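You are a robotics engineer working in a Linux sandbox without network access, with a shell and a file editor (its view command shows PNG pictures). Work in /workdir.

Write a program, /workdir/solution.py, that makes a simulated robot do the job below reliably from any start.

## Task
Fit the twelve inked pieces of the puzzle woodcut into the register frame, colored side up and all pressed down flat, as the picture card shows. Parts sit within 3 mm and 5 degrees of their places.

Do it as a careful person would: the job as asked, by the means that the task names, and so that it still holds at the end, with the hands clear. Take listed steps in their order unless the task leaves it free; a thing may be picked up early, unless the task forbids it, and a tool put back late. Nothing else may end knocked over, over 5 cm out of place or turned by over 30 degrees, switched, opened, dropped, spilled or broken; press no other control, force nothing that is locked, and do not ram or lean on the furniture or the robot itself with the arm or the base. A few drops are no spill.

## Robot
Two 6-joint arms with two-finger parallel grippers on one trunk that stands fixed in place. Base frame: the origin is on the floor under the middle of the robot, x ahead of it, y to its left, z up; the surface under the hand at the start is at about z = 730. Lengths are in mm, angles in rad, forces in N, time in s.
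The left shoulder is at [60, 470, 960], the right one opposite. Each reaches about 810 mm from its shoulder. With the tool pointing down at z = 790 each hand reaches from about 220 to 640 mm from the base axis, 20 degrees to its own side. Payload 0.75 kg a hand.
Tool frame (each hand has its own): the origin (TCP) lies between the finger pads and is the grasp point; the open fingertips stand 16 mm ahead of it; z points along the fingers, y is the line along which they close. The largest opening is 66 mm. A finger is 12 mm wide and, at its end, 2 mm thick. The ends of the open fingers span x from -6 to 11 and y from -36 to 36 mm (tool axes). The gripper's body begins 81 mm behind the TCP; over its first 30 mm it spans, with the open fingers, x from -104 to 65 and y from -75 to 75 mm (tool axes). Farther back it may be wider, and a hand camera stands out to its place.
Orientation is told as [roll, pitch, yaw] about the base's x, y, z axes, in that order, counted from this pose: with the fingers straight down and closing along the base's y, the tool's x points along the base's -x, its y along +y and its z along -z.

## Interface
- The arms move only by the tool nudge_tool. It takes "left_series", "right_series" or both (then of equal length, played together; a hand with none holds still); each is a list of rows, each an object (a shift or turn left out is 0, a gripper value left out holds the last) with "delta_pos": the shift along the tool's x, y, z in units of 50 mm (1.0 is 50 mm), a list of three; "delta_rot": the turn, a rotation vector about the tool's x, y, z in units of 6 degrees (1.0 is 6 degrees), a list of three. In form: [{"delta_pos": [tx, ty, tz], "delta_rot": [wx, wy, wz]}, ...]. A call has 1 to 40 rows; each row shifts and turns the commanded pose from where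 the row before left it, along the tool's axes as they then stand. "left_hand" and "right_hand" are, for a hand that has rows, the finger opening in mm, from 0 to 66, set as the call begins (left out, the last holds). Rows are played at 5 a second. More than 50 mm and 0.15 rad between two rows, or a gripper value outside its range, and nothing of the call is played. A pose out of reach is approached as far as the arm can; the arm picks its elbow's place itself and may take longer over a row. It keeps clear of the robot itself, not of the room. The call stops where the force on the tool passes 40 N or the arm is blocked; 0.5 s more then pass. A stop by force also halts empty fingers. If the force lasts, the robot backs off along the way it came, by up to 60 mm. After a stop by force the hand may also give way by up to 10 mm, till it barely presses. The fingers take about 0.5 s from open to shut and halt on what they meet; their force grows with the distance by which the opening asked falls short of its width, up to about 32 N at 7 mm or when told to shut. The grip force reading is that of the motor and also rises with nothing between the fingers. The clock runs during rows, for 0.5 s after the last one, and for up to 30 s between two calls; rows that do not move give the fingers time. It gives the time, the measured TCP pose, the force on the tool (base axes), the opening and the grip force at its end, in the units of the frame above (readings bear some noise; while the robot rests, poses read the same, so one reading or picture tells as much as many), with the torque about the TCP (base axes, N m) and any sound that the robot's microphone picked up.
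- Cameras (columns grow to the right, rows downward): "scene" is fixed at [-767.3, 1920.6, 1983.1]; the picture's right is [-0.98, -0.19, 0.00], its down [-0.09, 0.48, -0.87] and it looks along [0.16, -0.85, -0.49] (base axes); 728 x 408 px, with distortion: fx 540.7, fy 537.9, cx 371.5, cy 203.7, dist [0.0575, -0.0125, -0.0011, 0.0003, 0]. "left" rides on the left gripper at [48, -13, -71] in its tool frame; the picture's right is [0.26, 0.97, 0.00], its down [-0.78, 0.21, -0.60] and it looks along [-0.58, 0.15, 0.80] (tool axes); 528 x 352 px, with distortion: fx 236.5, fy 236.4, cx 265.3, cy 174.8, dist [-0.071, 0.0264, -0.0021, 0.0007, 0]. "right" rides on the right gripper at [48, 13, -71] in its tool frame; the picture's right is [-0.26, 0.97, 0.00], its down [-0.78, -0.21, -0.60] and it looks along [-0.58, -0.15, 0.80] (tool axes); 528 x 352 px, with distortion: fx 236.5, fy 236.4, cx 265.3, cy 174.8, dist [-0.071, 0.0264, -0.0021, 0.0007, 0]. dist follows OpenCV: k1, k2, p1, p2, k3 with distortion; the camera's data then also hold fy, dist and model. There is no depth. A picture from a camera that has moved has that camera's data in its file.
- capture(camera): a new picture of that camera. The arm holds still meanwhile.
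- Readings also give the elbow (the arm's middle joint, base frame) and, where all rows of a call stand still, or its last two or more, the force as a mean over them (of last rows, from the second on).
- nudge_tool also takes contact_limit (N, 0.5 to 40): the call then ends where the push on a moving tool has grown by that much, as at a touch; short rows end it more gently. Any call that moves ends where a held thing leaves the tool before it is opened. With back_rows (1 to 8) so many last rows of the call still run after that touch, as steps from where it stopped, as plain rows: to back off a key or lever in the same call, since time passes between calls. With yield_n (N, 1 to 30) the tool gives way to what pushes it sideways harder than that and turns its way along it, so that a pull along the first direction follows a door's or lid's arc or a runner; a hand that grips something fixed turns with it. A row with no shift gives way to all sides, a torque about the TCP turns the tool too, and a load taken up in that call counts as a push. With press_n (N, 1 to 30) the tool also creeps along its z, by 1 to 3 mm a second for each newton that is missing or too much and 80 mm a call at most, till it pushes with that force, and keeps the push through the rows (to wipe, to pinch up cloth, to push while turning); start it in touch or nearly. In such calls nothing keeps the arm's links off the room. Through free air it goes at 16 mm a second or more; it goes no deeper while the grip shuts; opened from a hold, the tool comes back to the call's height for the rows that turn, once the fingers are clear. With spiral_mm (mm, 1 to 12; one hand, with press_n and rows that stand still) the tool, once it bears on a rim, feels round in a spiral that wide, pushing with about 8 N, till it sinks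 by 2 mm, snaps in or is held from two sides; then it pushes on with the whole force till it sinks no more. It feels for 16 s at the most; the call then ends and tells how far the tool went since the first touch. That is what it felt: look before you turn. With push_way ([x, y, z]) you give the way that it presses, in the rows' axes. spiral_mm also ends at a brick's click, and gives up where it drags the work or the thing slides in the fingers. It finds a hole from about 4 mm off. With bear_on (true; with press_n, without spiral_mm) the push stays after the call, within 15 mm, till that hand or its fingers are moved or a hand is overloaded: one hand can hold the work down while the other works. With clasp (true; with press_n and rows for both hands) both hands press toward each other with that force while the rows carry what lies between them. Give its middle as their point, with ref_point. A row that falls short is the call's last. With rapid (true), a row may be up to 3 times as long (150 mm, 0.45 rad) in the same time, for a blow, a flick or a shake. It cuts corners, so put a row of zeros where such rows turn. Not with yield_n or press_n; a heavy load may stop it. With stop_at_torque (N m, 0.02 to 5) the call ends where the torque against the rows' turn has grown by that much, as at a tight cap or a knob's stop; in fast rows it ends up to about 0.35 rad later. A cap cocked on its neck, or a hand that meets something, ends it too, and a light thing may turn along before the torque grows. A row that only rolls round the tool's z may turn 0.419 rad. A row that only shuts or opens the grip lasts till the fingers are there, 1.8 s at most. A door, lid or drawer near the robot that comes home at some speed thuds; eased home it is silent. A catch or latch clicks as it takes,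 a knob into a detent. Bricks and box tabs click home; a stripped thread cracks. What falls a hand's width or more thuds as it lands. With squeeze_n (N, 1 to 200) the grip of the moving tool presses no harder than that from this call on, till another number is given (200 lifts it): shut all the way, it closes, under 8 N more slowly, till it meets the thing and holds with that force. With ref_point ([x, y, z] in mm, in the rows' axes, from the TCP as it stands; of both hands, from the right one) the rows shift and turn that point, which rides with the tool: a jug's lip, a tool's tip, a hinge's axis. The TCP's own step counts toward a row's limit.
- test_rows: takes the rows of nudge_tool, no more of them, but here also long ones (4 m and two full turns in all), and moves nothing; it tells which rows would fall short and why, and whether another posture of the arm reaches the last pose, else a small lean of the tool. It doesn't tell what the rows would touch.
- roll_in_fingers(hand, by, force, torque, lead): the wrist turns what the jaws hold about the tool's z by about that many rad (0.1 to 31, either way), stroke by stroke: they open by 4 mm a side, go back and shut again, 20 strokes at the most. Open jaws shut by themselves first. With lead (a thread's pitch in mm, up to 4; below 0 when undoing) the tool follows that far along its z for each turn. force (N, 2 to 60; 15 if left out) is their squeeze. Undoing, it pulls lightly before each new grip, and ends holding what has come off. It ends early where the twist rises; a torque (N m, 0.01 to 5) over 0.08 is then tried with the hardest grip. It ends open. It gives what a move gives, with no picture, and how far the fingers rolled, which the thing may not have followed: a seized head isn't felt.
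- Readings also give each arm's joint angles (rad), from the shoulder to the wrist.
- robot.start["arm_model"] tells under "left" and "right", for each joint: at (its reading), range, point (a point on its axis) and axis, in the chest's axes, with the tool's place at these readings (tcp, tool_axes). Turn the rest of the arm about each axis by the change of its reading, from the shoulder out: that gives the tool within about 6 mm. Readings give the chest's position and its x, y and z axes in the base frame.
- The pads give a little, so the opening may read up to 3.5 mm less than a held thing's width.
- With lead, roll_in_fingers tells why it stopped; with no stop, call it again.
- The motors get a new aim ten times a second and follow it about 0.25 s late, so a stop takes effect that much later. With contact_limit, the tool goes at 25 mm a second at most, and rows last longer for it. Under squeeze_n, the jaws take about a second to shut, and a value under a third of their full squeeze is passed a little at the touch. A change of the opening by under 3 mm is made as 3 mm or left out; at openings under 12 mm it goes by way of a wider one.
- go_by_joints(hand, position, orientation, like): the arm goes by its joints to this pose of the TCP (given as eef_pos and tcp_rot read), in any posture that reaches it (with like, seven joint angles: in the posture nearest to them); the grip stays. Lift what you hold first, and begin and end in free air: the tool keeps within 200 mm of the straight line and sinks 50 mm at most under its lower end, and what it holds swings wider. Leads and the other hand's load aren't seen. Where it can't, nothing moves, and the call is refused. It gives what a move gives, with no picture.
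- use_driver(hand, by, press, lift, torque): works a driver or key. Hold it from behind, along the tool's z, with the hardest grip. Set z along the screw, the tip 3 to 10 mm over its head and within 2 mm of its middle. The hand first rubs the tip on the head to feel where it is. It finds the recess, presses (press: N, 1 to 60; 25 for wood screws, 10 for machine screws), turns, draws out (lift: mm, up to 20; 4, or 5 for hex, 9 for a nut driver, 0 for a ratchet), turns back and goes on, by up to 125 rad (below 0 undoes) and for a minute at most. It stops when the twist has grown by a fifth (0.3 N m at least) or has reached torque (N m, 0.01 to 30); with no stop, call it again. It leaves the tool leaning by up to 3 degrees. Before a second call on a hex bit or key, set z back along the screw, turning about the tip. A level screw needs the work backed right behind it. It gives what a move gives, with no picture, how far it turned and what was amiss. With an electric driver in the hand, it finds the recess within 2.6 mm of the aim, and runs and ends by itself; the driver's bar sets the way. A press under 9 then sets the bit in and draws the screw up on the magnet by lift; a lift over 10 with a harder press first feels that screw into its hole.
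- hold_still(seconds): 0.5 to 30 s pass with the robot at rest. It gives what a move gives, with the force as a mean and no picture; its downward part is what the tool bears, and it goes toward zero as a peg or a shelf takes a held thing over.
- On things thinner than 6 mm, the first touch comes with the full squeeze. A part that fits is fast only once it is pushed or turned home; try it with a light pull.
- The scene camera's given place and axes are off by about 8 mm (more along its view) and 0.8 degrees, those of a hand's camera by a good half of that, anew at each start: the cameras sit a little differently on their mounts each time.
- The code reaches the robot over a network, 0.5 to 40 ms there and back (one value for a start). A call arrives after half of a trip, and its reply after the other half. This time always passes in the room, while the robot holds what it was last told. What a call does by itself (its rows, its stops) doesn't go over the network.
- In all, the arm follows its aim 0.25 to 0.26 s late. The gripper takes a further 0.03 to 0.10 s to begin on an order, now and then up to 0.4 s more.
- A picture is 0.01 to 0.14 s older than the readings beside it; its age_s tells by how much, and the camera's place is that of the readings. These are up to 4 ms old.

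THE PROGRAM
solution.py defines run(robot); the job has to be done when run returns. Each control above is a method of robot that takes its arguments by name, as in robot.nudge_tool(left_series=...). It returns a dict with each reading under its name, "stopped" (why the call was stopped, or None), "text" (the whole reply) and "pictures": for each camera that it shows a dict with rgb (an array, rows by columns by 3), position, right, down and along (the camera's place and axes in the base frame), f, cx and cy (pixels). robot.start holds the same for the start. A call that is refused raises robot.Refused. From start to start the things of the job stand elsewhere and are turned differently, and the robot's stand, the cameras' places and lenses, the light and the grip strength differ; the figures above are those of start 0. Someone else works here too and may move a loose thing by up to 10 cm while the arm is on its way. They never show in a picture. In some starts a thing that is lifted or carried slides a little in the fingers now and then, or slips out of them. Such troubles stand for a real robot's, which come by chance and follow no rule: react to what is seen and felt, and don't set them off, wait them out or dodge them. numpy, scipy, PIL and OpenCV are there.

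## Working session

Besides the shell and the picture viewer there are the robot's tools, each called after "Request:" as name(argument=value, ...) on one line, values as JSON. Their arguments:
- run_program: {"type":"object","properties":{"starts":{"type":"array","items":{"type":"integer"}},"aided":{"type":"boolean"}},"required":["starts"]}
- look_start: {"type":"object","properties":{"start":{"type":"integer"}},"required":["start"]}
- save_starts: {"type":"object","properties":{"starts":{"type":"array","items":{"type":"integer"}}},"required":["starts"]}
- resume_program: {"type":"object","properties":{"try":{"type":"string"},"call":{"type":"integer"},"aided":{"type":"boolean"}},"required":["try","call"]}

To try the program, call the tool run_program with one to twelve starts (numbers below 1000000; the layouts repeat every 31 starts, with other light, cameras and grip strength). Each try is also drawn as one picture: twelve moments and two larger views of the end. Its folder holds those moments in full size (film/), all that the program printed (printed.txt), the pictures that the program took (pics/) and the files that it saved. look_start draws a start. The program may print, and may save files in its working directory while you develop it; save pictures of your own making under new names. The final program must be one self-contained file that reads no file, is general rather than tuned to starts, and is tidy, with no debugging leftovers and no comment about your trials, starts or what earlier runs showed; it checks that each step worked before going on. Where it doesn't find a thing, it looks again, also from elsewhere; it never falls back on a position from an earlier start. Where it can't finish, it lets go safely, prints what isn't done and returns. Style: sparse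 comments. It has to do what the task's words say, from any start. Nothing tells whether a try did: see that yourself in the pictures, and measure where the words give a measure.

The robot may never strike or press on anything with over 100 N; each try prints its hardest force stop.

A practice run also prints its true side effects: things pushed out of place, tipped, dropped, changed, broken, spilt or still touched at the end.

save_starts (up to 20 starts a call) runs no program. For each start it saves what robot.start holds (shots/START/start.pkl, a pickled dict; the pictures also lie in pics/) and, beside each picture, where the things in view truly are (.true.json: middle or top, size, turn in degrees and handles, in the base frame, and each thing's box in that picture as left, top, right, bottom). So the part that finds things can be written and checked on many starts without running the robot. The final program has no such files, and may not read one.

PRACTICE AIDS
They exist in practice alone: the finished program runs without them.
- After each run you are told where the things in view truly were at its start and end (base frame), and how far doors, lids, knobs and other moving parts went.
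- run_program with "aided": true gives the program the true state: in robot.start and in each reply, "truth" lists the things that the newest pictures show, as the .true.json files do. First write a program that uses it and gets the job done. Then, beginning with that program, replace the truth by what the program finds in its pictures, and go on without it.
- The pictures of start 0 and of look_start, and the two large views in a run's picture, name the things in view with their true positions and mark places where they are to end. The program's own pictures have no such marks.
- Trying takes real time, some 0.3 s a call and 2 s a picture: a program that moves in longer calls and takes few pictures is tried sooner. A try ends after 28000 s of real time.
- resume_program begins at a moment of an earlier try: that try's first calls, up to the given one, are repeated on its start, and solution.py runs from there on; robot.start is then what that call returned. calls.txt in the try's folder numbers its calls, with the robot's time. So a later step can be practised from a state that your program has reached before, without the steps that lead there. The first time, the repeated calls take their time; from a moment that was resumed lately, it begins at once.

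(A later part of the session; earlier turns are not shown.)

```bash
cd /workdir; cat src/h_job*
```

```text
# ---------------------------------------------------------------- the job

CARRY, CRUISE = 40.0, 55.0
PRESS = 2.5
TRIES = 12
LEVELS = TABLE + np.array([0, FLOOR, THICK, FLOOR + THICK])


def view(hand, x, y, lean, z=1040):
    rotation = turn(2, -0.26 * SIDE[hand]) @ turn(1, -lean * DEG) @ DOWN
    return shift(x, y, z) @ rotation @ shift(-48, 13 * SIDE[hand], 71)


FAN = [(270, -14), (300, 2), (340, 16), (390, 28)]
SURVEY = {h: [view(h, x, a, lean) for x, lean in FAN] + [view(h, x, b, lean) for x, lean in FAN[::-1]]
          for h, a, b in (('left', 170, 430), ('right', -360, -100))}
CLOSER = {h: [view(h, x, y, lean, 950) for i, y in enumerate(ys)
              for x, lean in [(250, -16), (310, -10), (380, -4), (440, 6)][::(-1) ** i]]
          for h, ys in (('left', (60, 280, 500)), ('right', (-460, -280, -100)))}
SPOTS = np.array([(x, y, TABLE + THICK) for i, y in enumerate(range(-380, 560, 150))
                  for x in range(260, 700, 130)[::(-1) ** i]])
SWEEPS = [((0, 0, 0), 150), ((45, 75, 0), 110), ((-30, -50, 0), 190)]
PARK = {h: shift(420, 450 * SIDE[h], 990) @ DOWN for h in HANDS}


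class Job(Planner):
    def __init__(self, robot):
        super().__init__(Eyes())
        self.robot = robot
        self.arms = {h: Arm(robot, h, self.model) for h in HANDS}
        self.arm, self.heading = self.arms['right'], PARK['right']
        self.mounted, self.unsure, self.tight = set(), set(), set()
        self.tries, self.nudges, self.last_pose, self.last_trouble = Counter(), Counter(), {}, None
        self.shunned = {n: np.zeros((2, len(self.grasps[n].cost))) for n in PIECES}

    # -- getting about

    def use(self, hand):
        """The arm to work with; the other one is parked first."""
        if self.arm.hand != hand:
            self.go(PARK[self.arm.hand])
            self.arm = self.arms[hand]
        return self.arm

    def go(self, tool, opening=0.0):
        arm, room, self.heading = self.arm, Room(self.eyes), tool
        for name in self.model.holder:
            return arm.travel(tool, room, apply(inverse(arm.tool()) @ self.model.where(name), FOOT[name]), CARRY, 0)
        arm.travel(tool, room, finger_points(max(arm.width, opening)), CRUISE, opening)

    # -- looking

    def look(self):
        shot = self.arm.shoot()
        self.eyes.read(shot)
        for name in list(shot.seen):
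            if name in self.unsure or (name != 'frame' and self.inside(name) and self.rail_gap(name) < -1.5):
                self.accept(shot, name)
        return shot

    def accept(self, shot, name):
        """Takes a sighting as good. A piece that seems to lie level does so, unless it would then cut into a rail."""
        model, where = self.model, self.model.where(name)
        self.unsure.discard(name)
        level = LEVELS[np.abs(LEVELS - where[2, 3]).argmin()]
        if name not in model.holder and abs(where[2, 3] - level) < 2.5 and tilt_of(where) < 3.5 * DEG:
            model.rest(name, level)
        if self.inside(name) and self.rail_gap(name) < -1.5:
            if not self.eyes.refit(shot, name, spread(2, 3, 14, 2)) or self.inside(name):
                self.disturb([name], spread(1, 0, 0, 1))

    def disturb(self, names, cov):
        for name in names:
            self.model.loosen(name, cov)
            self.unsure.add(name)

    def survey(self, views):
        """Gives whether the frame was found and both cameras are placed on their hands."""
        for hand in ('right', 'left'):
            self.arms[hand].reset(backward(hand, views[hand][0]))
        shots = []
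        for hand, arm in self.arms.items():
            for i, tool in enumerate(views[hand]):
                goal = backward(hand, tool)
                arm.opening = 0.0 if i else 66.0
                arm.play(np.linspace(arm.q, goal, 3 + int(np.abs(goal - arm.q).max() / 0.1))[1:])
                if i in (0, 7) or hand not in self.mounted:
                    if arm.width < 60:
                        arm.grip(66)
                    if self.eyes.learn_mount(arm.shoot()):
                        self.mounted.add(hand)
                if arm.width > 3:
                    arm.grip(0)
                shots.append(arm.shoot())
        self.eyes.survey(shots)
        return 'frame' in self.model.base and len(self.mounted) == 2

    def inspect(self, point, distance, way=None):
        """Looks at a point from so far beyond the fingertips, if an arm can; given a way, aslant along it."""
        astray = 0 if way is None else 60 * np.square(STANCES[:, :2, :3] @ (-0.26, 0, 0.97) - 0.7 * way).sum(1)
        cost, hand, tool = self.stance(point, self.arm.hand, shift(0.27 * distance - 21, 0, -distance), astray)
        if np.isfinite(cost):
            self.use(hand)
            self.go(tool)
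            return self.look()

    def spot(self, shot, name, last):
        """Finds a piece in a picture, near the pose it last had."""
        eyes = self.eyes
        if name in self.model.base:
            self.model.forget(name)
        found = (eyes.discover([shot], name, last[:2, 3], 160, LEVELS, least=0.85)
                 or eyes.refit(shot, name, spread(3, 4, 10, 5), [last])
                 or eyes.find_tipped(shot, name, last[:2, 3], 120))
        if not found or (tilt_of(self.model.where(name)) > 3.5 * DEG and not self.propped(name)):
            found = eyes.discover([shot], name, last[:2, 3], 160, LEVELS) or found
        if found:
            self.accept(shot, name)
        return found

    def revisit(self, name, last):
        """Looks for a piece around its last pose and on the frame, then aslant from all sides in case it stands."""
        frame = self.model.where('frame')
        views = [(last, 90, 0), (last, 190, 0), (last, 130, 70), (last, 130, -70), (frame, 150, 40), (frame, 150, -40)]
        for where, distance, aside in views:
            shot = self.inspect(apply(where, MIDDLE[name]) + (0, aside, 0), distance)
            if shot and (name in shot.seen or self.spot(shot, name, where)) and name not in self.unsure:
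                return True
        for way in WAYS[self.tries[name] % 4::4]:
            if name not in self.model.base and (shot := self.inspect(apply(last, MIDDLE[name]), 100, way)):
                self.eyes.find_standing(shot, name, last[:2, 3], 120) or self.spot(shot, name, last)
        self.unsure.discard(name)
        return name in self.model.base

    def locate(self, name):
        """Finds a piece again, if need be by sweeping the table, each time from other places."""
        model = self.model
        if name in model.base:
            self.last_pose[name] = model.where(name)
        if name in self.last_pose and self.revisit(name, self.last_pose[name]):
            return
        aside, distance = SWEEPS[self.tries[name] * len(SWEEPS) // TRIES % len(SWEEPS)]
        for point in SPOTS[::-SIDE[self.arm.hand]] + aside:
            shot = self.inspect(point, distance)
            for missing in PIECES:
                if shot and missing not in model.base and self.eyes.discover([shot], missing, heights=LEVELS):
                    self.unsure.add(missing)
            if name in model.base and self.revisit(name, model.where(name)):
                return
        self.tries[name] += TRIES // len(SWEEPS)
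        raise Trouble('it is not to be seen')

    def confirm(self, names):
        """Sees to it that these pieces have been seen since they were last touched."""
        for name in names:
            if name in self.unsure and name in self.model.base:
                self.locate(name)

    # -- handling

    def tool_for(self, name, where):
        return where @ inverse(self.model.where(name)) @ self.arm.tool()

    def at_home(self, name, offset):
        return self.tool_for(name, self.home(name) @ offset)

    def check_hold(self, name):
        if self.arm.width < 8:
            raise Trouble('it has slipped out')
        self.model.loosen(name, spread(0.3, 0.3, 0.7, 0.5))
        shot = self.look()
        slips = spread(3, 2.5, 7, 6), spread(6, 3, 14, 15)
        if name not in shot.seen and not any(self.eyes.refit(shot, name, slip) for slip in slips):
            raise Trouble('it is not seen in the hand')

    def check_place(self, name):
        """Looks at the piece under the hand. Gives whether it lies as it was thought to."""
        model, eyes = self.model, self.eyes
        last = model.where(name)
        model.loosen(name, spread(1, 0, 0, 1))
        shot = self.look()
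        if name not in shot.seen:
            if not self.spot(shot, name, last):
                model.put(name, last, spread(3, 0.5, 0.5, 3))
                self.unsure.add(name)
                return False
        elif tilt_of(last) < 2 * DEG:
            turned = eyes.search(shot, name, last[:2, 3], 10, yaw_of(last) + np.arange(36, 330, 9) * DEG, (last[2, 3],), 0.5)
            if turned and turned[0] > eyes.quality(shot, name, shot.seen[name], shot.free) + 0.03:
                eyes.adopt(shot, name, *turned[1:])
        change = inverse(last) @ model.where(name)
        return np.linalg.norm(change[:3, 3]) < 10 and np.linalg.norm(twist(change)[3:]) < 10 * DEG

    def pick(self, name, g):
        """Gives False if the piece has to be planned for anew."""
        arm, model, grasps = self.arm, self.model, self.grasps[name]
        self.go(shift(z=HOVER + 12) @ model.where(name) @ grasps.tool[g], grasps.opening[g])
        if not self.check_place(name):
            return False
        tool = model.where(name) @ grasps.tool[g]
        self.disturb([name], spread(0.3, 0, 0, 0.3))
        for leeway in (2.2, 2.8, 3.4):
            arm.slide(shift(z=14) @ tool)
            down = arm.push(tool, DOWNWARD, 1.5, 3)
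            if down and np.all(np.abs(arm.error(tool) @ tool[:3, :3]) < (leeway, leeway + 1, leeway)):
                break
        else:
            raise Trouble('the fingers do not get down')
        arm.grip(0)
        if not -6 < arm.width - grasps.width[g] < 4:
            raise Trouble('the grip is wrong')
        model.hand_over(name, arm.hand)
        model.loosen(name, spread(1.2, 0.5, 1.5, 3))
        arm.rise(max(TABLE + CARRY - model.where(name)[2, 3], 20))
        self.check_hold(name)
        return True

    def release(self, name, z):
        arm, model = self.arm, self.model
        arm.relax()
        model.hand_over(name, None)
        where = model.where(name)
        model.base[name] = flat(*where[:2, 3], yaw_of(where), z)
        self.disturb([name], spread(1, 1.5, 2.5, 1.5))
        arm.grip(min(arm.width + 10, 66))
        arm.rise(HOVER + 6)
        self.look()

    def set_down(self, name, where):
        self.go(self.tool_for(name, shift(z=CARRY) @ where))
        self.check_hold(name)
        self.arm.slide(self.tool_for(name, shift(z=10) @ where))
        self.arm.slide(self.tool_for(name, where), False)
        self.release(name, TABLE)

    def put_aside(self, name):
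        """Sets the held piece on the nearest free spot, level or else as it hangs."""
        arm, model, room = self.arm, self.model, Room(self.eyes)
        where, stages = model.where(name), self.stages(name, room)
        hanging = turn(2, -yaw_of(where)) @ pose(where[:3, :3])
        hanging = shift(z=-apply(hanging, FOOT[name])[:, 2].min()) @ hanging
        goals = np.r_[stages, stages @ hanging]
        cost = 3 * reach_cost(model, room, arm.hand, goals @ inverse(where) @ arm.tool(), arm.width)
        cost += np.linalg.norm(goals[:, :3] - where[:3], axis=1) @ (0.5, 0.5, -4, 0.01)
        if not np.isfinite(cost).any():
            raise Trouble('there is no room for it')
        tool = self.tool_for(name, goals[cost.argmin()])
        self.go(shift(z=CARRY) @ tool)
        arm.slide(shift(z=10) @ tool)
        arm.slide(tool, False)
        self.release(name, TABLE)

    def neighbours(self, name):
        return [n for n in BORDERS[name] if self.inside(n)]

    def foot_height(self, name):
        return apply(self.offset(name), FOOT[name])[:, 2].max()

    def enter(self, name, way, slope, move):
        """Dips the held piece between its neighbours; tilted, it is pushed into its corner and then laid over."""
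        arm, start = self.arm, dipped(name, way, slope, DIP, move)
        arm.slide(self.at_home(name, shift(z=12) @ start))
        self.check_hold(name)
        down = arm.push(self.at_home(name, start), DOWNWARD, 1.5, 2.5)
        if down and slope:
            corner = self.at_home(name, dipped(name, way, slope, DIP + 1.5, 1.3 * way))
            arm.push(corner, self.home(name)[:3, :2] @ way, 2.2, 3)
            for rub in (2 * way, -1.5 * way):
                tool = self.at_home(name, dipped(name, way, 3.5, DIP + 3.5, rub))
                arm.slide(tool, False)
                if arm.error(tool)[2] < 1.3:
                    break
        self.disturb(self.neighbours(name), spread(0.6, 0, 0, 0.6))
        self.check_hold(name)
        if self.foot_height(name) < THICK - 1.5:
            return True
        if down and slope:
            arm.slide(self.at_home(name, dipped(name, way, slope / 2, DIP + 1, 0)), False)
        arm.rise(CARRY - FLOOR - self.offset(name)[2, 3])
        return False

    def seat(self, name):
        """Lowers the piece past the rails as far as the fingers allow; if it gets deep, it is packed outward."""
        arm, outward, tool = self.arm, self.outward(name), self.at_home(name, np.eye(4))
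        fingers = apply(tool, np.concatenate([finger_points(arm.width + w) for w in (0, 6, 11)]))
        lowest = max(2.0, 0.3 - Room(self.eyes, margin=4).above(fingers).min())
        hangs = lowest > LIP - 4
        for margin in (1.8, 2.8, 3.8, 4.8):
            place = off_rail(name, np.zeros(2) if hangs else self.offset(name)[:2, 3], margin)
            if self.rail_gap(name) < 0.8:
                arm.slide(self.at_home(name, shift(*place, max(lowest, LIP + 2))), False)
            arm.push(self.at_home(name, shift(*place, max(lowest, LIP - 4))), DOWNWARD, 1.4, 2)
            self.check_hold(name)
            if self.foot_height(name) < LIP - 1.5 or (hangs and self.rail_gap(name) > 0.3):
                break
        else:
            raise Trouble('it does not get past the rail')
        goal, slack, most = (place, 1.0, 1.5) if hangs else (2.6 * outward, 2.6 * np.linalg.norm(outward) + 0.3, 4)
        way = self.home(name)[:3, :2] @ (goal - self.offset(name)[:2, 3])
        tool = self.at_home(name, shift(*goal, lowest))
        if np.linalg.norm(way) > slack and arm.reaches(tool):
            arm.push(tool, unit(way), slack, most)
        self.disturb(self.neighbours(name), spread(0.6, 0, 0, 0.6))

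    def insert(self, name):
        self.go(self.at_home(name, shift(z=CARRY - FLOOR)))
        tried = []
        while len(tried) < 7:
            self.check_hold(name)
            tried.append(self.entry(name, self.arm.hand, tried))
            if self.enter(name, *tried[-1]):
                self.seat(name)
                return self.release(name, TABLE + FLOOR)
        self.tight.add(name)
        raise Trouble('it does not go in')

    def bear_on(self, name, hand, tool, doubt, sink=0):
        """Sets the shut fingertips on a piece's face, where that pose has them, and presses.

        Gives the push as a shift of the hand. It draws inward too, as a pressing arm gives way outward.
        """
        arm, touch = self.use(hand), inverse(self.model.where(name)) @ tool
        self.go(shift(z=HOVER) @ tool)
        self.look()
        tool = pose(tool[:3, :3], (self.model.where(name) @ touch)[:3, 3])
        self.disturb([name], doubt)
        push = shift(*PRESS * (DOWNWARD + 0.3 * unit((SHOULDER[hand] - tool[:3, 3]) * (1, 1, 0))))
        arm.slide(shift(z=8) @ tool)
        arm.push(shift(z=-sink) @ push @ tool, DOWNWARD, PRESS + 0.8, 2)
        return push

    def press(self, name):
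        """Presses a piece down: a tilted one on its high side, a stray one with a rub home."""
        model, spots = self.model, FACE[name][distance(OUTLINE[name], FACE[name]) < -7]
        points = apply(model.where(name), spots)
        point = points[(points[:, 2] - 0.03 * np.linalg.norm(spots - MIDDLE[name], axis=1)).argmax()]
        cost, hand, tool = self.stance(point, self.arm.hand)
        if not np.isfinite(cost):
            raise Trouble('it is out of reach')
        sink = np.clip(self.foot_height(name), 0, 8)
        push = self.bear_on(name, hand, tool, spread(0.7, 0.3 + sink, 0.3 + 2 * sink, 0.7), sink)
        self.disturb(self.neighbours(name), spread(0.3, 0, 0, 0.3))
        if self.inside(name) and not self.near_home(name, 1.7, 3):
            self.disturb(self.neighbours(name), spread(0.7, 0, 0, 0.7))
            self.disturb([name], spread(1.5, 0, 0, 1.5))
            move = (self.home(name) - model.where(name))[:3, 3] * (1, 1, 0)
            goal = shift(*move) @ push @ self.arm.tool()
            goal[:3, :3] = turn(2, -yaw_of(self.offset(name)))[:3, :3] @ goal[:3, :3]
            self.arm.push(goal, unit(move), 0.5, 3)
        self.arm.relax()
        self.arm.rise(HOVER)

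    def drag(self, name, hand, tool, move):
        push = self.bear_on(name, hand, tool, spread(8, 0, 0, 15))
        self.arm.slide(shift(*move) @ push @ self.arm.tool(), False, 6)
        self.model.base[name] = shift(*move) @ self.model.base[name]
        self.arm.relax()
        self.arm.rise(HOVER)

    def shove(self, name, hand, tool, point, out, move):
        """Pushes a piece along by its side with the shut fingertips."""
        arm, model, length = self.use(hand), self.model, np.linalg.norm(move)
        back, planned = shift(*STANDOFF * out), model.where(name)
        self.go(shift(z=HOVER + 12) @ back @ tool)
        if self.look().missed.get(name, 0) > 0.6:
            return self.disturb([name], spread(2, 0, 0, 2))
        change = apply(model.where(name) @ inverse(planned), point) - point
        tool, point = shift(*change) @ tool, point + change
        self.disturb([n for n in PIECES if self.inside(n) and self.on_frame(name)], spread(0.8, 0, 0, 0.8))
        self.disturb([name], spread(1 + length / 8, 0, 0, 1 + length / 4))
        arm.slide(shift(z=17) @ back @ tool)
        if not arm.push(back @ tool, DOWNWARD, 2.5, 2):
            raise Trouble('the fingers do not get down')
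        arm.push(shift(*move) @ tool, move / length, 0.8, 2.5, 6)
        share = np.clip(arm.error(tool) @ move / length ** 2, 0, 0.6 if self.inside(name) else 1)
        model.base[name] = self.pushed(name, point, share * move) @ inverse(model.where(name)) @ model.base[name]
        arm.slide(shift(*3 * out) @ arm.tool(), False)
        arm.rise(HOVER + 12)
        self.look()

    def shove_home(self, name, goal):
        """Gives whether there was a way to."""
        plan = self.way_home(name, goal, self.arm.hand)
        if plan:
            self.shove(name, *plan)
        return bool(plan)

    def make_room(self, name):
        """Pushes back the neighbours that stand into the piece's place or leave too tight a gap."""
        pushed = Counter()
        while True:
            self.confirm(self.neighbours(name))
            if any(self.on_frame(n) and not self.inside(n) for n in BORDERS[name] if self.tries[n] < TRIES):
                return
            least = 0.8 if name in self.tight or self.room_for(name) < 0.5 else -0.7
            near = [(self.clearance(name, n) + 1.5 * pushed[n], n) for n in self.neighbours(name) if pushed[n] < 2]
            if not near or min(near)[0] > least:
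                return self.tight.discard(name)
            other = min(near)[1]
            pushed[other] += 1
            self.shove_home(other, 1.4 * self.outward(other))

    def handle(self, name):
        if name in self.unsure or name not in self.model.base:
            self.locate(name)
        if self.inside(name):
            return
        if tilt_of(self.model.where(name)) > 42 * DEG and (shove := self.way_over(name, self.arm.hand)):
            return self.shove(name, *shove)
        if self.near_home(name, 12, 15) and self.nudges[name] < 3:
            self.nudges[name] += 1
            if self.nudges[name] == 2 or not self.shove_home(name, np.zeros(2)):
                self.press(name)
            return
        if not self.on_frame(name):
            self.make_room(name)
        if self.next_piece() != name:
            return
        plan = self.plan(name, self.shunned[name])
        shove = self.way_out(name, self.arm.hand) if plan is None or self.tries[name] < 3 else None
        if shove:
            self.nudges[name] = 0
            return self.shove(name, *shove)
        if plan is None:
            self.unsure.add(name)
            return self.drag(name, *self.way_back(name, self.arm.hand))
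        hand, g, stage = plan
        self.use(hand)
        try:
            if self.pick(name, g):
                self.nudges[name] = 0
                self.insert(name) if stage is None else self.set_down(name, stage)
        except Trouble:
            kind = g - g % len(LEANS)
            self.shunned[name][HANDS.index(hand), kind:kind + len(LEANS)] += 2
            raise

    def recover(self):
        """Leaves the hand empty, wherever a step broke off."""
        arm, model = self.arm, self.model
        for name in list(model.holder):
            if arm.width < 8:
                where = model.where(name)
                model.put(name, flat(*where[:2, 3], yaw_of(where), TABLE), spread(15, 0.1, 0.1, 15))
                self.unsure.add(name)
        if not model.holder and arm.width > 3 and arm.opening == 0:
            arm.grip(min(arm.width + 12, 66))
        if arm.lost:
            arm.regain()
        for name in list(model.holder):
            self.put_aside(name)

    def attempt(self, step, *arguments):
        """Runs a step; whatever goes wrong in it, the job goes on with an empty hand."""
        try:
            return step(*arguments)
        except Exception as trouble:
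            self.last_trouble = trouble
            self.failed[self.arm.hand].append(self.heading)
        for _ in range(3):
            with suppress(Exception):
                return self.recover()

    def next_piece(self):
        """Pieces that are lost or lie about on the frame come first, troublesome ones last."""
        left = [n for n in ORDER if not self.inside(n) and self.tries[n] < TRIES]
        return min(left, key=lambda n: (not self.on_frame(n), n in self.model.base, self.tries[n] > 5), default=None)

    def centre(self):
        """Takes up the play between the pieces where it has left one far from its place."""
        rubs = Counter()
        for _ in range(8):
            self.confirm(ORDER)
            off = [n for n in PIECES if self.inside(n) and not self.near_home(n, 2.2, 3.8)]
            if not off:
                return
            name = max(off, key=lambda n: np.hypot(*self.offset(n)[:2, 3]) - 0.4 * rubs[n])
            rubs[name] += 1
            self.press(name)

    def work(self):
        if not (self.survey(SURVEY) or self.survey(CLOSER) or 'frame' in self.model.base):
            raise Trouble('the frame is not to be seen')
        pressed = set()
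        for _ in range(5):
            while name := self.next_piece():
                pressed.discard(name)
                self.attempt(self.handle, name)
                self.tries[name] += 1
            for name in ORDER:
                if self.inside(name) and name not in pressed:
                    self.attempt(self.press, name)
                    pressed.add(name)
            self.attempt(self.centre)
            if not self.next_piece() and not self.unsure:
                break

    def finish(self):
        """Takes the hand clear and tells what is not done."""
        with suppress(Exception):
            if self.model.holder:
                self.release(*self.model.holder, TABLE)
        self.attempt(self.go, PARK[self.arm.hand])
        left = [n for n in PIECES if 'frame' not in self.model.base or not (self.inside(n) and self.near_home(n, 3, 5))]
        if left:
            print(f'Not in place: {", ".join(left)}. Last trouble: {self.last_trouble}')
        else:
            print('All twelve pieces lie in their places, pressed flat.')


def run(robot):
    job = Job(robot)
    job.attempt(job.work)
    job.finish()
```

```bash
cd /workdir; cat src/g_job*
```

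```text
# ---------------------------------------------------------------- planning

ORDER = ['grey', 'blue', 'teal', 'green', 'brown', 'orange', 'yellow', 'purple', 'black', 'white', 'red', 'pink']
FOOT = {n: lifted(OUTLINE[n], 0) for n in PIECES}
LIP = RAIL - FLOOR
MOVES = grid(*[np.arange(-6, 6.1, 0.25)] * 2).reshape(-1, 2)
WAYS = np.c_[np.cos(np.arange(24) * 15 * DEG), np.sin(np.arange(24) * 15 * DEG)]
DIP, SLOPE = 4.0, 11.0


def dipped(name, way, slope, depth, move):
    """Offset of a piece whose foot falls by `slope` along `way`, to that depth below the other pieces' tops."""
    along = OUTLINE[name] @ way
    edge, angle = along.max() * way, min(np.arctan(slope / np.ptp(along)), 13 * DEG)
    return shift(*(edge + move), THICK - depth) @ motion([0, 0, 0, -angle * way[1], angle * way[0], 0]) @ shift(*-edge)


def off_rail(name, move, margin):
    """The nearest offset that keeps the piece so far from the frame's rails."""
    foot = HOME[name] + OUTLINE[name]
    return np.clip(move, INNER[0] + margin - foot.min(0), INNER[2] - margin - foot.max(0))


class Planner:
    """Chooses grasps, postures and places from what the model holds."""

    def __init__(self, eyes):
        self.eyes, self.model = eyes, eyes.model
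        self.grasps = {n: Grasps(n) for n in PIECES}
        self.failed = {h: [] for h in HANDS}

    def home(self, name):
        return self.model.where('frame') @ shift(*HOME[name], FLOOR)

    def offset(self, name):
        return inverse(self.home(name)) @ self.model.where(name)

    def near_home(self, name, mm, degrees):
        if name not in self.model.base or name in self.model.holder:
            return False
        m = self.offset(name)
        return np.hypot(*m[:2, 3]) < mm and abs(yaw_of(m)) < degrees * DEG

    def inside(self, name):
        """Whether the piece lies flat on the frame's floor, at or near its place."""
        return self.near_home(name, 8, 12) and abs(self.offset(name)[2, 3]) < 1.5 and tilt_of(self.offset(name)) < 2 * DEG

    def rail_gap(self, name):
        return (INNER[2] - np.abs(apply(self.offset(name), FOOT[name])[:, :2] + HOME[name])).min()

    def on_frame(self, name):
        if name not in self.model.base:
            return False
        foot = apply(inverse(self.model.where('frame')) @ self.model.where(name), FOOT[name])
        return distance(INNER, foot).min() < 0

    def outward(self, name):
        """The way in which a piece is packed, to leave room for the neighbours still to come."""
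        facing = sum((b for n, b in BORDERS[name].items() if not self.inside(n)), np.zeros(2))
        return np.clip(-facing / 12, -1, 1)

    def easiest(self, tools, room, stay, cost=0):
        """Of all stances, each given as the poses it passes through, the easiest: (cost, hand, first pose)."""
        options = []
        for hand in HANDS:
            roll = np.nan_to_num(self.model.joints_for(hand, tools[0])[:, 5]) - self.model.q[hand][5]
            total = reach_cost(self.model, room, hand, tools, 0.0).max(0) + STANCE_COST + cost + 0.4 * np.abs(roll)
            for old in self.failed[hand]:
                total += 6 * (np.linalg.norm((tools[0] - old)[:, :2] * (1, 1, 1, 0.03), axis=(1, 2)) < 0.45)
            options.append((total.min() + 2 * (hand != stay), hand, tools[0, total.argmin()]))
        return min(options, key=lambda option: option[0])

    def stance(self, point, stay, back=np.eye(4), cost=0):
        """How the fingertips, set back so far, best point at a place."""
        return self.easiest((shift(*point) @ STANCES @ back)[None], Room(self.eyes), stay, cost)

    def pick_costs(self, name, room, where):
        grasps = self.grasps[name]
        tools = where @ grasps.tool
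        cost = np.array([reach_cost(self.model, room, h, tools, grasps.opening) for h in HANDS])
        return cost + room.finger_cost(tools, grasps.width, grasps.opening)

    def place_costs(self, name, room):
        grasps = self.grasps[name]
        tools = self.home(name) @ grasps.tool
        cost = 1.5 * np.array([reach_cost(self.model, room, h, tools, grasps.opening) for h in HANDS])
        return cost + np.minimum(room.finger_cost(tools, grasps.width + 4, grasps.opening), 1.0)

    def stages(self, name, room):
        """Level poses on free table near the frame."""
        frame = self.model.where('frame')
        spots = grid(np.arange(-170, 131, 20), np.arange(-320, 321, 20)).reshape(-1, 2) + frame[:2, 3]
        free = cv2.distanceTransform(np.uint8(room.heights < TABLE + 1), cv2.DIST_L2, 5)
        cells = np.int32(spots - room.CORNER)
        gap = np.minimum(free[cells[:, 1], cells[:, 0]], room.leeway(lifted(spots, TABLE)) - 10)
        spots = spots[gap > np.linalg.norm(OUTLINE[name], axis=1).max() + 12]
        return np.array([flat(*s, yaw, TABLE) for s in spots for yaw in np.arange(0, 360, 30) * DEG]).reshape(-1, 4, 4)

    def plan(self, name, shunned):
        """Gives (hand, grasp, pose to set the piece down for a new grasp or None), or None if it can't be pinched."""
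        grasps, room, where = self.grasps[name], Room(self.eyes, name), self.model.where(name)
        pick, place = self.pick_costs(name, room, where) + shunned, self.place_costs(name, room)
        if not np.isfinite(pick).any():
            return None
        direct = pick + place + grasps.cost
        h, g = np.unravel_index(direct.argmin(), direct.shape)
        best = (direct[h, g], HANDS[h], g, None)
        first, second = 0.5 * (pick + grasps.cost), place + grasps.cost
        stages = self.stages(name, room)
        if best[0] > second.min() + first.min() + 4 and len(stages):

            def leg(cost):
                options = [(h, g) for h in (0, 1) for g in np.argsort(cost[h])[:10]]
                return options, np.array([cost[h, g] + reach_cost(
                    self.model, room, HANDS[h], stages @ grasps.tool[g], grasps.opening[g]) for h, g in options])

            (options, there), (_, on) = leg(first), leg(second)
            detour = sum(np.linalg.norm(stages[:, :2, 3] - m[:2, 3], axis=1) for m in (where, self.home(name)))
            total = there.min(0) + on.min(0) + detour / 500 + 3
            s = total.argmin()
            h, g = options[there[:, s].argmin()]
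            best = min(best, (total[s], HANDS[h], g, stages[s]), key=lambda option: option[0])
        return best[1:] if np.isfinite(best[0]) else None

    def sides(self, name, room):
        """Free points on a piece's top edge to push it from, as nearly through its middle as the fingers grip.

        Gives (point, outward normal, way of the push, by how much it misses the middle).
        """
        where = self.model.where(name)
        middle, points = apply(where, MIDDLE[name]), apply(where, lifted(rim(OUTLINE[name], 2.5), THICK))
        out = lifted(normals(points[:, :2]), 0)
        straight = (np.roll(out, 2, 0) * np.roll(out, -1, 0)).sum(1) > 0.85
        for i in np.flatnonzero(straight & (room.above(points + 8 * out) > BITES[0] + 0.5)):
            way = apply(turn(2, np.clip(angle_between(-out[i], middle - points[i]), -0.45, 0.45)), -out[i])
            yield points[i], out[i], way, abs(np.cross(way, middle - points[i])[2])

    def pushed(self, name, point, move):
        """Where a piece gets to if one point of it is taken along: its middle swings aside."""
        where = self.model.where(name)
        lever = (apply(where, MIDDLE[name]) - point)[:2]
        rate = np.linalg.norm(lever) / (lever @ lever + 1.5 * np.square(OUTLINE[name]).sum(1).mean())
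        slant = angle_between(move, lever)
        swing = 2 * np.arctan(np.tan(slant / 2) * np.exp(rate * np.linalg.norm(move))) - slant
        return shift(*(point + move)) @ turn(2, swing) @ shift(*-point) @ where

    def contact(self, point, out, move, room, stay, bite):
        """How the shut fingers, so deep beside a piece, best push it at that point. An overhanging side would climb."""
        ahead, deep = (np.where(SHUT[..., 2] < z, SHUT @ -out, -np.inf) for z in (bite, bite - 4))
        leading = ahead > ahead.max(1)[:, None] - 0.4
        moves = point - (SHUT * leading[..., None]).sum(1) / leading.sum(1)[:, None] * (1, 1, 0) - (0, 0, bite)
        tools = STANCES.copy()
        tools[:, :3, 3] += moves
        clear = room.above(SHUT + (moves + STANDOFF * out)[:, None]).min(1) > 0.5
        cost = np.where(clear, 0.6 * (ahead.max(1) - deep.max(1)) ** 2 + 8 / bite, np.inf)
        return self.easiest(np.array([tools, shift(*move) @ tools]), room, stay, cost)

    def best_shove(self, options, room, stay, limit=np.inf):
        """The best of the options (cost, point, normal, move) as (hand, pose, point, normal, move)."""
        best = (limit, None)
        for (cost, *push), bite in product(sorted(options, key=lambda option: option[0])[:100], BITES):
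            if cost < best[0] - 1:
                more, hand, tool = self.contact(*push, room, stay, bite)
                best = min(best, (cost + 0.5 * more, (hand, tool, *push)), key=lambda option: option[0])
        return best[1]

    def way_home(self, name, goal, stay):
        """A push toward an offset from the piece's place."""
        room, where, options = Room(self.eyes), self.model.where(name), []
        outline = rim(OUTLINE[name], 6)
        target = apply(self.home(name), lifted(outline + goal, 0))

        def amiss(m):
            return np.sqrt(np.square(apply(m, lifted(outline, 0)) - target)[:, :2].sum(1).mean())

        for point, out, way, miss in self.sides(name, room):
            left, length = min((amiss(self.pushed(name, point, s * way)), s) for s in np.arange(0.5, 12, 0.5))
            if left < amiss(where) - 0.25:
                span = np.linalg.norm(apply(where, MIDDLE[name]) - point)
                options.append((6 * left + miss / 6 + span / 30 + 6 * (1 + out @ way), point, out, length * way))
        return self.best_shove(options, room, stay)

    def ease(self, name, room, where):
        return (self.pick_costs(name, room, where) + self.grasps[name].cost).min()

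    def way_out(self, name, stay):
        """A push that brings a piece to where it can be pinched better, if it is hard to take as it lies."""
        room, others, where = Room(self.eyes), Room(self.eyes, name, 0), self.model.where(name)
        outline, options, now = lifted(rim(OUTLINE[name], 3), 0), [], self.ease(name, Room(self.eyes, name), where)
        if now < 10:
            return None
        for point, out, way, miss in list(self.sides(name, room))[::2]:
            costs, step = [], 5 if miss > 4 else 8
            for length in np.arange(step, 130, step):
                there = self.pushed(name, point, length * way)
                if others.above(apply(there, outline)).min() < -3 or abs(yaw_of(inverse(where) @ there)) > 40 * DEG:
                    break
                costs.append(self.ease(name, others, there))
                if len(costs) > 1:
                    cost = min(max(costs[-2:]), 25 + costs[-1]) + length / 15
                    options.append((cost, point, out, min(length - step / 2, 42) * way))
        return self.best_shove(options, room, stay, now + 2)

    def way_over(self, name, stay):
        """A push high up on a standing piece's face, which lays it on its back."""
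        where = self.model.where(name)
        points, out = apply(where, lifted(rim(OUTLINE[name], 2), THICK)), unit(where[:3, 2] * (1, 1, 0))
        point = points[(points[:, 2] - np.abs(np.cross(points - apply(where, MIDDLE[name]), out)[:, 2]) / 2).argmax()]
        cost, hand, tool = self.contact(point, out, -28 * out, Room(self.eyes, name), stay, 4.5)
        return (hand, tool, point, out, -28 * out) if np.isfinite(cost) else None

    def way_back(self, name, stay):
        """Where to bear on a piece's face, and how to draw it toward free table within reach: (hand, pose, move)."""
        room, where = Room(self.eyes, name, 0), self.model.where(name)

        def badness(move):
            there = flat(*(where[:3, 3] + move)[:2], yaw_of(where), TABLE)
            blocked = np.mean(room.above(apply(there, FACE[name])) < THICK - 3)
            far = min(np.linalg.norm(there[:3, 3] - shoulder) for shoulder in SHOULDER.values())
            return min(self.ease(name, room, there), 30) + 200 * blocked + far / 10

        move = min(lifted(np.r_[20 * WAYS, 40 * WAYS], 0), key=badness)
        spots = apply(where, FACE[name][distance(OUTLINE[name], FACE[name]) < -5])
        tools = [shift(*spot) @ STANCES for spot in spots[::len(spots) // 25 + 1]]
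        cost, hand, tool = min((self.easiest(np.array([t, shift(*move) @ t]), room, stay) for t in tools),
                               key=lambda option: option[0])
        if not np.isfinite(cost):
            raise Trouble('it is out of reach')
        return hand, tool, move

    def clearance(self, name, other):
        """How far the other piece keeps out of this one's place."""
        foot = apply(inverse(self.home(name)) @ self.model.where(other), lifted(rim(OUTLINE[other], 1), 0))
        return distance(OUTLINE[name], foot).min()

    def propped(self, name):
        """Whether anything lies under the piece that could hold it tilted."""
        face = apply(self.model.where(name), FACE[name] * (1, 1, 0)) * (1, 1, 0)
        return np.ptp(Room(self.eyes, name, 4).above(face)) > 1

    def gap_map(self, name):
        """A function that gives how far points around the piece's place are from the pieces in the frame."""
        cell, half = 0.1, np.abs(OUTLINE[name]).max(0) + 10
        free = np.ones(np.int32(2 * half[::-1] / cell), np.uint8)
        for other in PIECES:
            if other != name and self.inside(other):
                foot = apply(inverse(self.home(name)) @ self.model.where(other), FOOT[other])
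                cv2.fillPoly(free, [np.int32((foot[:, :2] + half) / cell * 16)], 0, shift=4)
        gaps = cell * (cv2.distanceTransform(free, cv2.DIST_L2, 5) - cv2.distanceTransform(1 - free, cv2.DIST_L2, 5))

        def gap(points):
            cells = np.int32((points + half) / cell + 0.5)
            return np.minimum(gaps[cells[..., 1], cells[..., 0]], 2.6)

        return gap

    def room_for(self, name):
        return self.gap_map(name)(rim(OUTLINE[name], 1.2) + MOVES[:, None]).min(1).max()

    def entry(self, name, hand, tried):
        """How the held piece dips into its gap: (way, slope, move), level or, if that is tight, with a corner first."""
        gap, room, points = self.gap_map(name), Room(self.eyes), rim(OUTLINE[name], 1.2)
        facing, far_off = normals(points), 0.12 * np.linalg.norm(MOVES, axis=1)
        grip = inverse(self.model.where(name)) @ self.model.tool(hand)
        on_rail = np.abs(off_rail(name, MOVES, 2.6) - MOVES).max(1)
        score = 2 * gap(points + MOVES[:, None]).min(1) + 0.4 - far_off - 0.25 * on_rail
        options = [(score.max() - sum(not slope for _, slope, _ in tried), WAYS[0], 0, MOVES[score.argmax()])]
        for way in WAYS:
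            offset = dipped(name, way, SLOPE, DIP, 0)
            foot = apply(offset, lifted(points, 0))
            low = foot[:, 2] < THICK - 0.7
            corner = foot[low, :2] + (THICK - foot[low, 2:]) * offset[:2, 2]
            score = 0.8 * gap(corner + MOVES[:, None]).min(1) - far_off - 0.1 * on_rail
            # Walls on both sides of the corner centre the piece as it is pushed into them.
            sides = facing[low & (gap(points + 3.5 * facing) < 0.3) & (facing @ way > 0.2)] @ (-way[1], way[0])
            wedge = min(sides.max(initial=0), -sides.min(initial=0), 0.5)
            behind = min(gap(points[facing @ way < -0.1] + 1.5 * way).min(), 1.5)
            reach = reach_cost(self.model, room, hand, self.home(name) @ offset @ grip, 66.0)
            again = sum(slope > 0 and way @ old > 0.6 for old, slope, _ in tried)
            worth = score.max() + 2.4 * wedge + behind - 0.3 * reach - again - (0.5 if len(sides) else 1.5)
            options.append((worth, way, SLOPE, MOVES[score.argmax()]))
        return max(options, key=lambda option: option[0])[1:]
```

```bash
cd /workdir; cat src/e_plan* src/f_arm*
```

```text
# ---------------------------------------------------------------- grasps and room

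HOVER = 32.0
TRUNK = 168.0
LEANS = np.arange(-36, 45, 4) * DEG
BODY = np.array([(-104, 28, -98), (-104, -28, -98), (-104, 28, -150), (-104, -28, -150), (64, 26, -66),
                 (64, -26, -66), (28, 75, -81), (28, -75, -81), (-28, 75, -81), (-28, -75, -81),
                 (28, 60, -45), (28, -60, -45), (-28, 55, -50), (-28, -55, -50),
                 (35, 35, -200), (35, -35, -200), (-35, 35, -200), (-35, -35, -200)], float)
FINGER_SKIN = np.array([(-1.5, 0, 15.5), (9, 0, 15.5), (-1.5, 2, 15.5), (9, 2, 15.5), (-5, 1, 6), (-4, 6, 6),
                        (11, 6, 6), (-9, 2, -5), (-7, 10, -5), (13, 10, -5)], float)


def finger_points(opening):
    points = FINGER_SKIN + np.multiply.outer(opening, (0, 0.5, 0))[..., None, :]
    return np.concatenate([points, points * (1, -1, 1)], -2)


def placed_points(poses, points):
    return points @ np.swapaxes(poses[..., :3, :3], -1, -2) + poses[..., None, :3, 3]


def pinches(name):
    """Ways to pinch a piece by its sides: (cost, pose of the fingertips' middle, width)."""
    outline = OUTLINE[name]
    points, centre = rim(outline, 0.4), MIDDLE[name][:2]
    sides = np.arctan2(*normals(outline).T[::-1]) - np.pi / 2
    options = []
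    for angle in np.unique(np.round(np.r_[sides, np.arange(0, np.pi, 6 * DEG)] % np.pi, 2)):
        x, y = apply(turn(2, -angle), lifted(points - centre, 0))[:, :2].T

        def rate(middle):
            strip = np.abs(x - middle) <= 5
            if not strip.any():
                return np.inf, 0, 0
            cost, touch, flats = 0, [], 0
            for side in (1, -1):
                xs, ys = x[strip] - middle, side * y[strip]
                top = xs[ys > ys.max() - 0.15]
                outer = ys[np.abs(xs - xs[ys.argmax()]) > 2.5]
                slope = np.arctan((ys.max() - outer.max()) / 2.5) if len(outer) else 1.0
                if np.ptp(top) >= 5:
                    flats += 1
                elif np.abs(top).max() < 4.2:
                    cost += 0.7 + (slope / (35 * DEG)) ** 2
                else:
                    cost += 0.3 + (slope / (11 * DEG)) ** 2
                touch.append((top.min(), top.max()))
            apart = max(0, touch[0][0] - touch[1][1], touch[1][0] - touch[0][1])
            width = np.ptp(y[strip])
            cost += (apart / max(width, 1) / 0.25) ** 2 + (flats == 0)
            return cost, (y[strip].max() + y[strip].min()) / 2, width

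        middles = np.arange(-30, 31, 1.5)
        rated = np.array([rate(m) for m in middles])
        for i in range(1, len(middles) - 1):
            cost = rated[i - 1:i + 2, 0].max() + (middles[i] / 14) ** 2
            if cost < 8 and 14 < rated[i, 2] and rated[i - 1:i + 2, 2].max() < 56:
                options.append((cost + max(0, rated[i, 2] - 50) / 10, angle, middles[i], rated[i, 1], rated[i, 2]))
    kept = []
    for o in sorted(options):
        if all(abs(wrap(2 * (o[1] - k[1]))) > 16 * DEG or abs(o[2] - k[2]) > 7 for k in kept):
            kept.append(o)
    return [(cost, flat(*centre, angle) @ shift(middle, y, THICK), width) for cost, angle, middle, y, width in kept]


class Grasps:
    """All grasps of a piece: tool poses in its axes. The tool leans only about the line of closing."""

    def __init__(self, name):
        rows = []
        for cost, middle, width in pinches(name):
            for flip in (0, np.pi):
                for lean in LEANS:
                    depth = 6.0 - 2.5 * abs(np.sin(lean))
                    tool = middle @ shift(z=-depth) @ turn(2, flip) @ turn(1, -lean) @ DOWN @ shift(*-TIP)
                    # A positive lean lowers the camera and flattens its view.
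                    awkward = (lean / (20 * DEG)) ** 2 if lean > 0 else (lean / (36 * DEG)) ** 2
                    rows.append((cost + awkward, tool, width))
        self.cost, self.tool, self.width = map(np.array, zip(*rows))
        self.opening = np.minimum(self.width + 14, 66)


def stances():
    """Tool poses whose shut fingertips touch the origin, and how awkward they are."""
    for yaw in np.arange(0, 360, 15) * DEG:
        for lean in np.arange(-44, 49, 4) * DEG:
            tip = TIP + (5.2 * np.sign(lean), 0, 0)
            yield (lean / (30 * DEG)) ** 2, turn(2, yaw) @ turn(1, -lean) @ DOWN @ shift(*-tip)


STANCE_COST, STANCES = map(np.array, zip(*stances()))
SHUT = np.linspace([(-1.3, 1.5, 15.4), (8.9, 1.5, 15.4)], [(-10, 7.5, -10), (14, 11.5, -10)], 18).reshape(-1, 3)
SHUT = placed_points(STANCES, np.r_[SHUT, SHUT * (1, -1, 1)])
BITES, STANDOFF = (7.0, 12.0), 4.5


def strain(q):
    """How uneasy postures are: 0 at ease, infinite out of range."""
    q = np.nan_to_num(q, nan=9.0)
    room = np.minimum(q - LOWEST, HIGHEST - q)
    cost = (np.maximum(0, 0.95 - q[..., 2]) / 0.25) ** 2 + (np.maximum(0, 0.15 - room[..., 1]) / 0.09) ** 2
    cost += (np.maximum(0, 0.3 - room[..., 5]) / 0.15) ** 2 + (np.maximum(0, 0.6 - q[..., 4]) / 0.25) ** 2
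    # The shoulder may meet its stop before its reading does.
    cost += (np.maximum(0, 0.065 - room[..., 1]) / 0.014) ** 2
    fine = (room.min(-1) > 0.02) & (room[..., 5] > 0.1) & (q[..., 2] > 0.48) & (q[..., 4] > 0.25)
    return np.where(fine & (np.abs(q[..., 3]) < 1.6), cost, np.inf)


class Room:
    """Heights of what stands on the table, and the card."""

    CORNER, CELL = np.array([100, -700]), 1.0

    def __init__(self, eyes, without=None, margin=2):
        model, self.card = eyes.model, eyes.card
        self.heights = np.full((1500, 850), TABLE, np.float32)
        frame = model.where('frame')
        if self.card is None:
            self.card = frame @ shift(y=160)
        self._raise(frame, OUTER, TABLE + RAIL)
        self._raise(frame, INNER, TABLE + FLOOR)
        others = [n for n in PIECES if n in model.base and n != without and n not in model.holder]
        for top, n in sorted((apply(model.where(n), LINES[n][:, 0])[:, 2].max(), n) for n in others):
            self._raise(model.where(n), OUTLINE[n], top)
        self.heights = cv2.dilate(self.heights, cv2.getStructuringElement(cv2.MORPH_ELLIPSE, (2 * margin + 1,) * 2))

    def _raise(self, where, outline, height):
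        corners = (apply(where, lifted(outline, THICK / 2))[:, :2] - self.CORNER) / self.CELL
        cv2.fillPoly(self.heights, [np.int32(corners * 16)], float(height), shift=4)

    def above(self, points):
        cell = np.round((points[..., :2] - self.CORNER) / self.CELL).astype(int)
        rows, columns = self.heights.shape
        return points[..., 2] - self.heights[cell[..., 1].clip(0, rows - 1), cell[..., 0].clip(0, columns - 1)]

    def leeway(self, points):
        """How far points keep from the card and from the robot's trunk."""
        p = apply(inverse(self.card @ CARD_SLOPE), points)
        card = np.maximum(np.maximum(p[..., 2], np.abs(p[..., 0]) - 220), p[..., 1] - 315)
        return np.minimum(card, np.where(points[..., 2] > TABLE + 50, points[..., 0] - TRUNK, np.inf))

    def hand_cost(self, tools, opening):
        """Cost of how near the hand comes to the card, the trunk and the table."""
        body = placed_points(tools, BODY)
        gap = np.minimum(self.leeway(body).min(-1), body[..., 2].min(-1) - TABLE - 22)
        gap = np.minimum(gap, self.leeway(placed_points(tools, finger_points(opening))).min(-1) + 6)
        return np.where(gap > 10, (np.maximum(0, 25 - gap) / 12) ** 2, np.inf)

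    def finger_cost(self, tools, width, opening):
        gap = np.minimum(*[self.above(placed_points(tools, finger_points(w))).min(-1) for w in (width, opening)])
        return np.where(gap > 0.5, 0.0, np.inf)


def reach_cost(model, room, hand, tools, opening):
    low, high = (strain(model.joints_for(hand, shift(z=z) @ tools)) for z in (-2, HOVER + 12))
    return np.maximum(low, high) + room.hand_cost(tools, opening)


# ---------------------------------------------------------------- moving

class Trouble(Exception):
    """A step did not work out."""


FRICTION = np.array([2.2, 16.3, 6.2, 2.4, 3.0, 2.6]) / 1000
SCATTER = np.array([1.0, 2.0, 3.0, 2.0, 3.0, 2.5]) / 1000
SLIGHT = 2e-4
FOLD = np.array([0, -0.55, 1, 0, -0.3, 0])
STILL = {'delta_pos': [0, 0, 0]}
DOWNWARD = np.array([0, 0, -1.0])


def sag(hand, q):
    tool, screws = forward(hand, q, True)
    rise = (screws[:3].T + np.cross(screws[3:].T, apply(tool, np.array([0, 0, -110]))))[:, 2] / 1000
    elbow = 0.06 * np.cos(q[1]) + 0.3 * np.sin(q[1])
    return (np.array([0, 3.1 + 31.5 * elbow, 2, 0, 0, 0]) - np.array([0, 21.8, 24, 60, 46, 0]) * rise) / 1000


def loading(hand, q):
    """The shoulder's friction grows with its load."""
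    return np.array([1, max(0.1 + 38.3 * sag(hand, q)[1], 0.4), 1, 1, 1, 1])


class Arm:
    """Drives one arm, leading each joint by its sag and friction, which it learns as it goes."""

    def __init__(self, robot, hand, model):
        self.robot, self.hand, self.model = robot, hand, model
        self.lead = np.c_[np.zeros(6), FRICTION]
        self.doubt = np.array([np.diag([2e-3, 0.15 * f + 5e-4]) ** 2 for f in FRICTION])
        self.note(robot.start)
        self.aim, self.lost, self.opening = self.read, False, 66.0
        picture = robot.start['pictures'][hand]
        u, _, v = np.linalg.svd(np.c_[picture['right'], picture['down'], picture['along']])
        model.mount[hand] = inverse(self.read) @ pose(u @ v, picture['position'])

    def note(self, reply):
        rotation = Rotation.from_euler('xyz', reply[self.hand + '_tcp_rot']).as_matrix()
        self.read = pose(rotation, reply[self.hand + '_eef_pos']) @ DOWN
        self.width = reply[self.hand + '_grip_width']
        self.q = backward(self.hand, self.read)
        self.model.follow(self.hand, self.q)

    def tool(self):
        return self.model.tool(self.hand)

    def reaches(self, tool):
        q = self.model.joints_for(self.hand, tool)
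        return np.all((q > LOWEST) & (q < HIGHEST))

    def joints(self, tool):
        if not self.reaches(tool):
            raise Trouble('out of reach')
        return self.model.joints_for(self.hand, tool)

    def shoot(self):
        shot = Shot(self.robot.capture(camera=self.hand)['pictures'][self.hand], self.hand, self.width)
        shot.q = self.q
        return shot

    def reset(self, q):
        """Goes to a posture by joints, which also makes the commanded pose known."""
        aim = forward(self.hand, q - sag(self.hand, q))
        angles = Rotation.from_matrix((aim @ DOWN)[:3, :3]).as_euler('xyz')
        self.note(self.robot.go_by_joints(hand=self.hand, position=aim[:3, 3].tolist(), orientation=angles.tolist(),
                                          like=np.insert(q, 2, 0).tolist()))
        self.aim, self.lost = aim, False

    def regain(self):
        """A stop leaves the commanded pose unknown: lifts the hand clear and sets it anew."""
        self.aim = forward(self.hand, self.q - sag(self.hand, self.q))
        self.send(self.rows_to(shift(z=40) @ self.aim))
        self.reset(self.q)

    def send(self, rows):
        for i in range(0, len(rows), 40):
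            reply = self.robot.nudge_tool(**{self.hand + '_series': rows[i:i + 40], self.hand + '_hand': self.opening})
            self.note(reply)
            self.lost |= bool(reply['stopped']) or 'out of reach' in reply['text']
            if reply['stopped']:
                raise Trouble(reply['stopped'])

    def grip(self, opening):
        self.opening = float(opening)
        self.send([STILL] * 3)

    def rows_to(self, aim):
        """Rows are given in steps of 0.1 mm and 0.01 degrees, as the robot takes them."""
        step, rows = twist(inverse(self.aim) @ aim), []
        for left in range(int(max(np.linalg.norm(step[:3]) / 45, np.linalg.norm(step[3:]) / 0.14)) + 1, 0, -1):
            step = twist(inverse(self.aim) @ aim) / left
            move, angles = step[:3].round(1), (step[3:] / DEG).round(2)
            self.aim = self.aim @ motion(np.r_[move, angles * DEG])
            rows.append({'delta_pos': (move / 50).tolist(), 'delta_rot': (angles / 6).tolist()})
        return rows

    def play(self, path, free=True):
        """Follows a path of postures. Only moves in free air teach it anything."""
        hand, start, last, way, rows = self.hand, self.q, self.q, np.zeros(6), []
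        offset, friction = self.lead.T
        urge = np.tanh(np.ptp(np.r_[[start], path], axis=0) / SCATTER)
        for q in path:
            moves = np.abs(q - last) > SLIGHT
            way = np.where(moves, np.sign(q - last), way)
            stops = [] if rows else [(last, 0.8)]
            last = np.where(moves, q, last)
            for posture, share in stops + [(last, 1)]:
                command = posture - sag(hand, posture) - offset + share * way * urge * friction * loading(hand, posture)
                rows += self.rows_to(forward(hand, np.clip(command, LOWEST + 0.003, HIGHEST - 0.003)))
        self.send(rows + [STILL])
        if free and not self.lost:
            way *= (np.abs(last - start) > 3 * SCATTER) * loading(hand, last)
            self.learn(self.q - last, way, np.abs(last - start).max())

    def learn(self, error, way, moved):
        for j in range(6):
            self.doubt[j, 0, 0] += 2e-4 ** 2 + 1e-3 ** 2 * min(moved, 1)
            if way[j]:
                rate, noise = np.array([1, -way[j]]), 1.5 * SCATTER[j] * (1 + min(moved / 0.4, 1))
                gain = self.doubt[j] @ rate / (rate @ self.doubt[j] @ rate + noise ** 2)
                self.lead[j] += gain * np.clip(error[j], -3 * noise, 3 * noise)
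                self.doubt[j] -= np.outer(gain, rate @ self.doubt[j])

    def relax(self):
        self.play([self.q], False)

    def slide(self, tool, free=True, step=12.0):
        """Moves in a straight line."""
        here = self.tool()
        way = twist(inverse(here) @ tool)
        count = int(max(np.linalg.norm(way[:3]) / step, np.linalg.norm(way[3:]) / 0.1)) + 2
        shares = np.sin(np.arange(1, count + 1) / count * np.pi / 2)
        self.play([self.joints(here @ motion(s * way)) for s in shares], free)
        if self.lost:
            raise Trouble('out of reach')

    def push(self, tool, way, slack, most=4.0, step=12.0):
        """Slides to a pose, and leans farther along `way` while the hand stays short. Gives whether it got there."""
        more = 0
        for _ in range(3):
            self.slide(shift(*more * way) @ tool, False, step)
            short = -self.error(tool) @ way
            if short < slack or more == most:
                break
            more = min(more + short, most)
            if not self.reaches(shift(*more * way) @ tool):
                break
        return short < slack

    def rise(self, by):
        self.slide(self.raised(by))

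    def raised(self, by):
        """The tool's pose so much higher, drawn toward the shoulder if it has to be."""
        here = self.tool()
        back = (SHOULDER[self.hand] - here[:3, 3]) * (1, 1, 0)
        for share in (0, 0.01, 0.02, 0.04):
            tool = shift(*(share * back)) @ shift(z=by) @ here
            if np.isfinite(self.model.joints_for(self.hand, tool)).all():
                break
        return tool

    def error(self, tool):
        """Offset of the fingertips from where that pose has them."""
        return apply(self.tool(), TIP) - apply(tool, TIP)

    def travel(self, tool, room, points, height, opening):
        """Goes to a pose by joints, with these points of the tool that high over the table and clear of the card."""
        hand, model = self.hand, self.model

        def lowest(m):
            return apply(m, points)[:, 2].min() - TABLE

        if self.lost:
            self.regain()
        if lowest(self.tool()) < height - 8:
            self.rise(height - lowest(self.tool()))
        start, goal = self.q, self.joints(tool)
        first, last = lowest(self.tool()), lowest(tool)
        span = np.linalg.norm(tool[:3, 3] - self.tool()[:3, 3])
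        count = int(max(span / 26, np.abs(goal - start).max() / 0.1)) + 3
        for fold in (0, 0.15, -0.15, 0.3, -0.3, 0.5, -0.5, 0.75, 1.0):
            path, gaps = [], []
            for share in (1 - np.cos(np.arange(1, count + 1) / count * np.pi)) / 2:
                bow = np.sin(share * np.pi)
                q = start + share * (goal - start) + fold * bow * FOLD
                level = max(first + share * (last - first), min(first, last) + min(span / 8, 10) * bow)
                for _ in range(4):
                    m = model.tool(hand, q)
                    lack = max(level - lowest(m), (TABLE + 45 - apply(m, BODY)[:, 2].min()) - 30 * (1 - bow))
                    q[1] -= lack / np.linalg.norm((m[:3, 3] - SHOULDER[hand])[:2])
                path.append(q)
                gaps.append(room.leeway(apply(model.tool(hand, q), np.r_[points, BODY])).min())
            if min(gaps) > min(20, gaps[0] - 5, gaps[-1] - 5) and min(q[2] for q in path) > 0.35:
                break
        else:
            raise Trouble('there is no clear way')
        self.opening = float(opening)
        self.play(path[:-1] + [goal])
        if self.lost:
            self.reset(goal)
```

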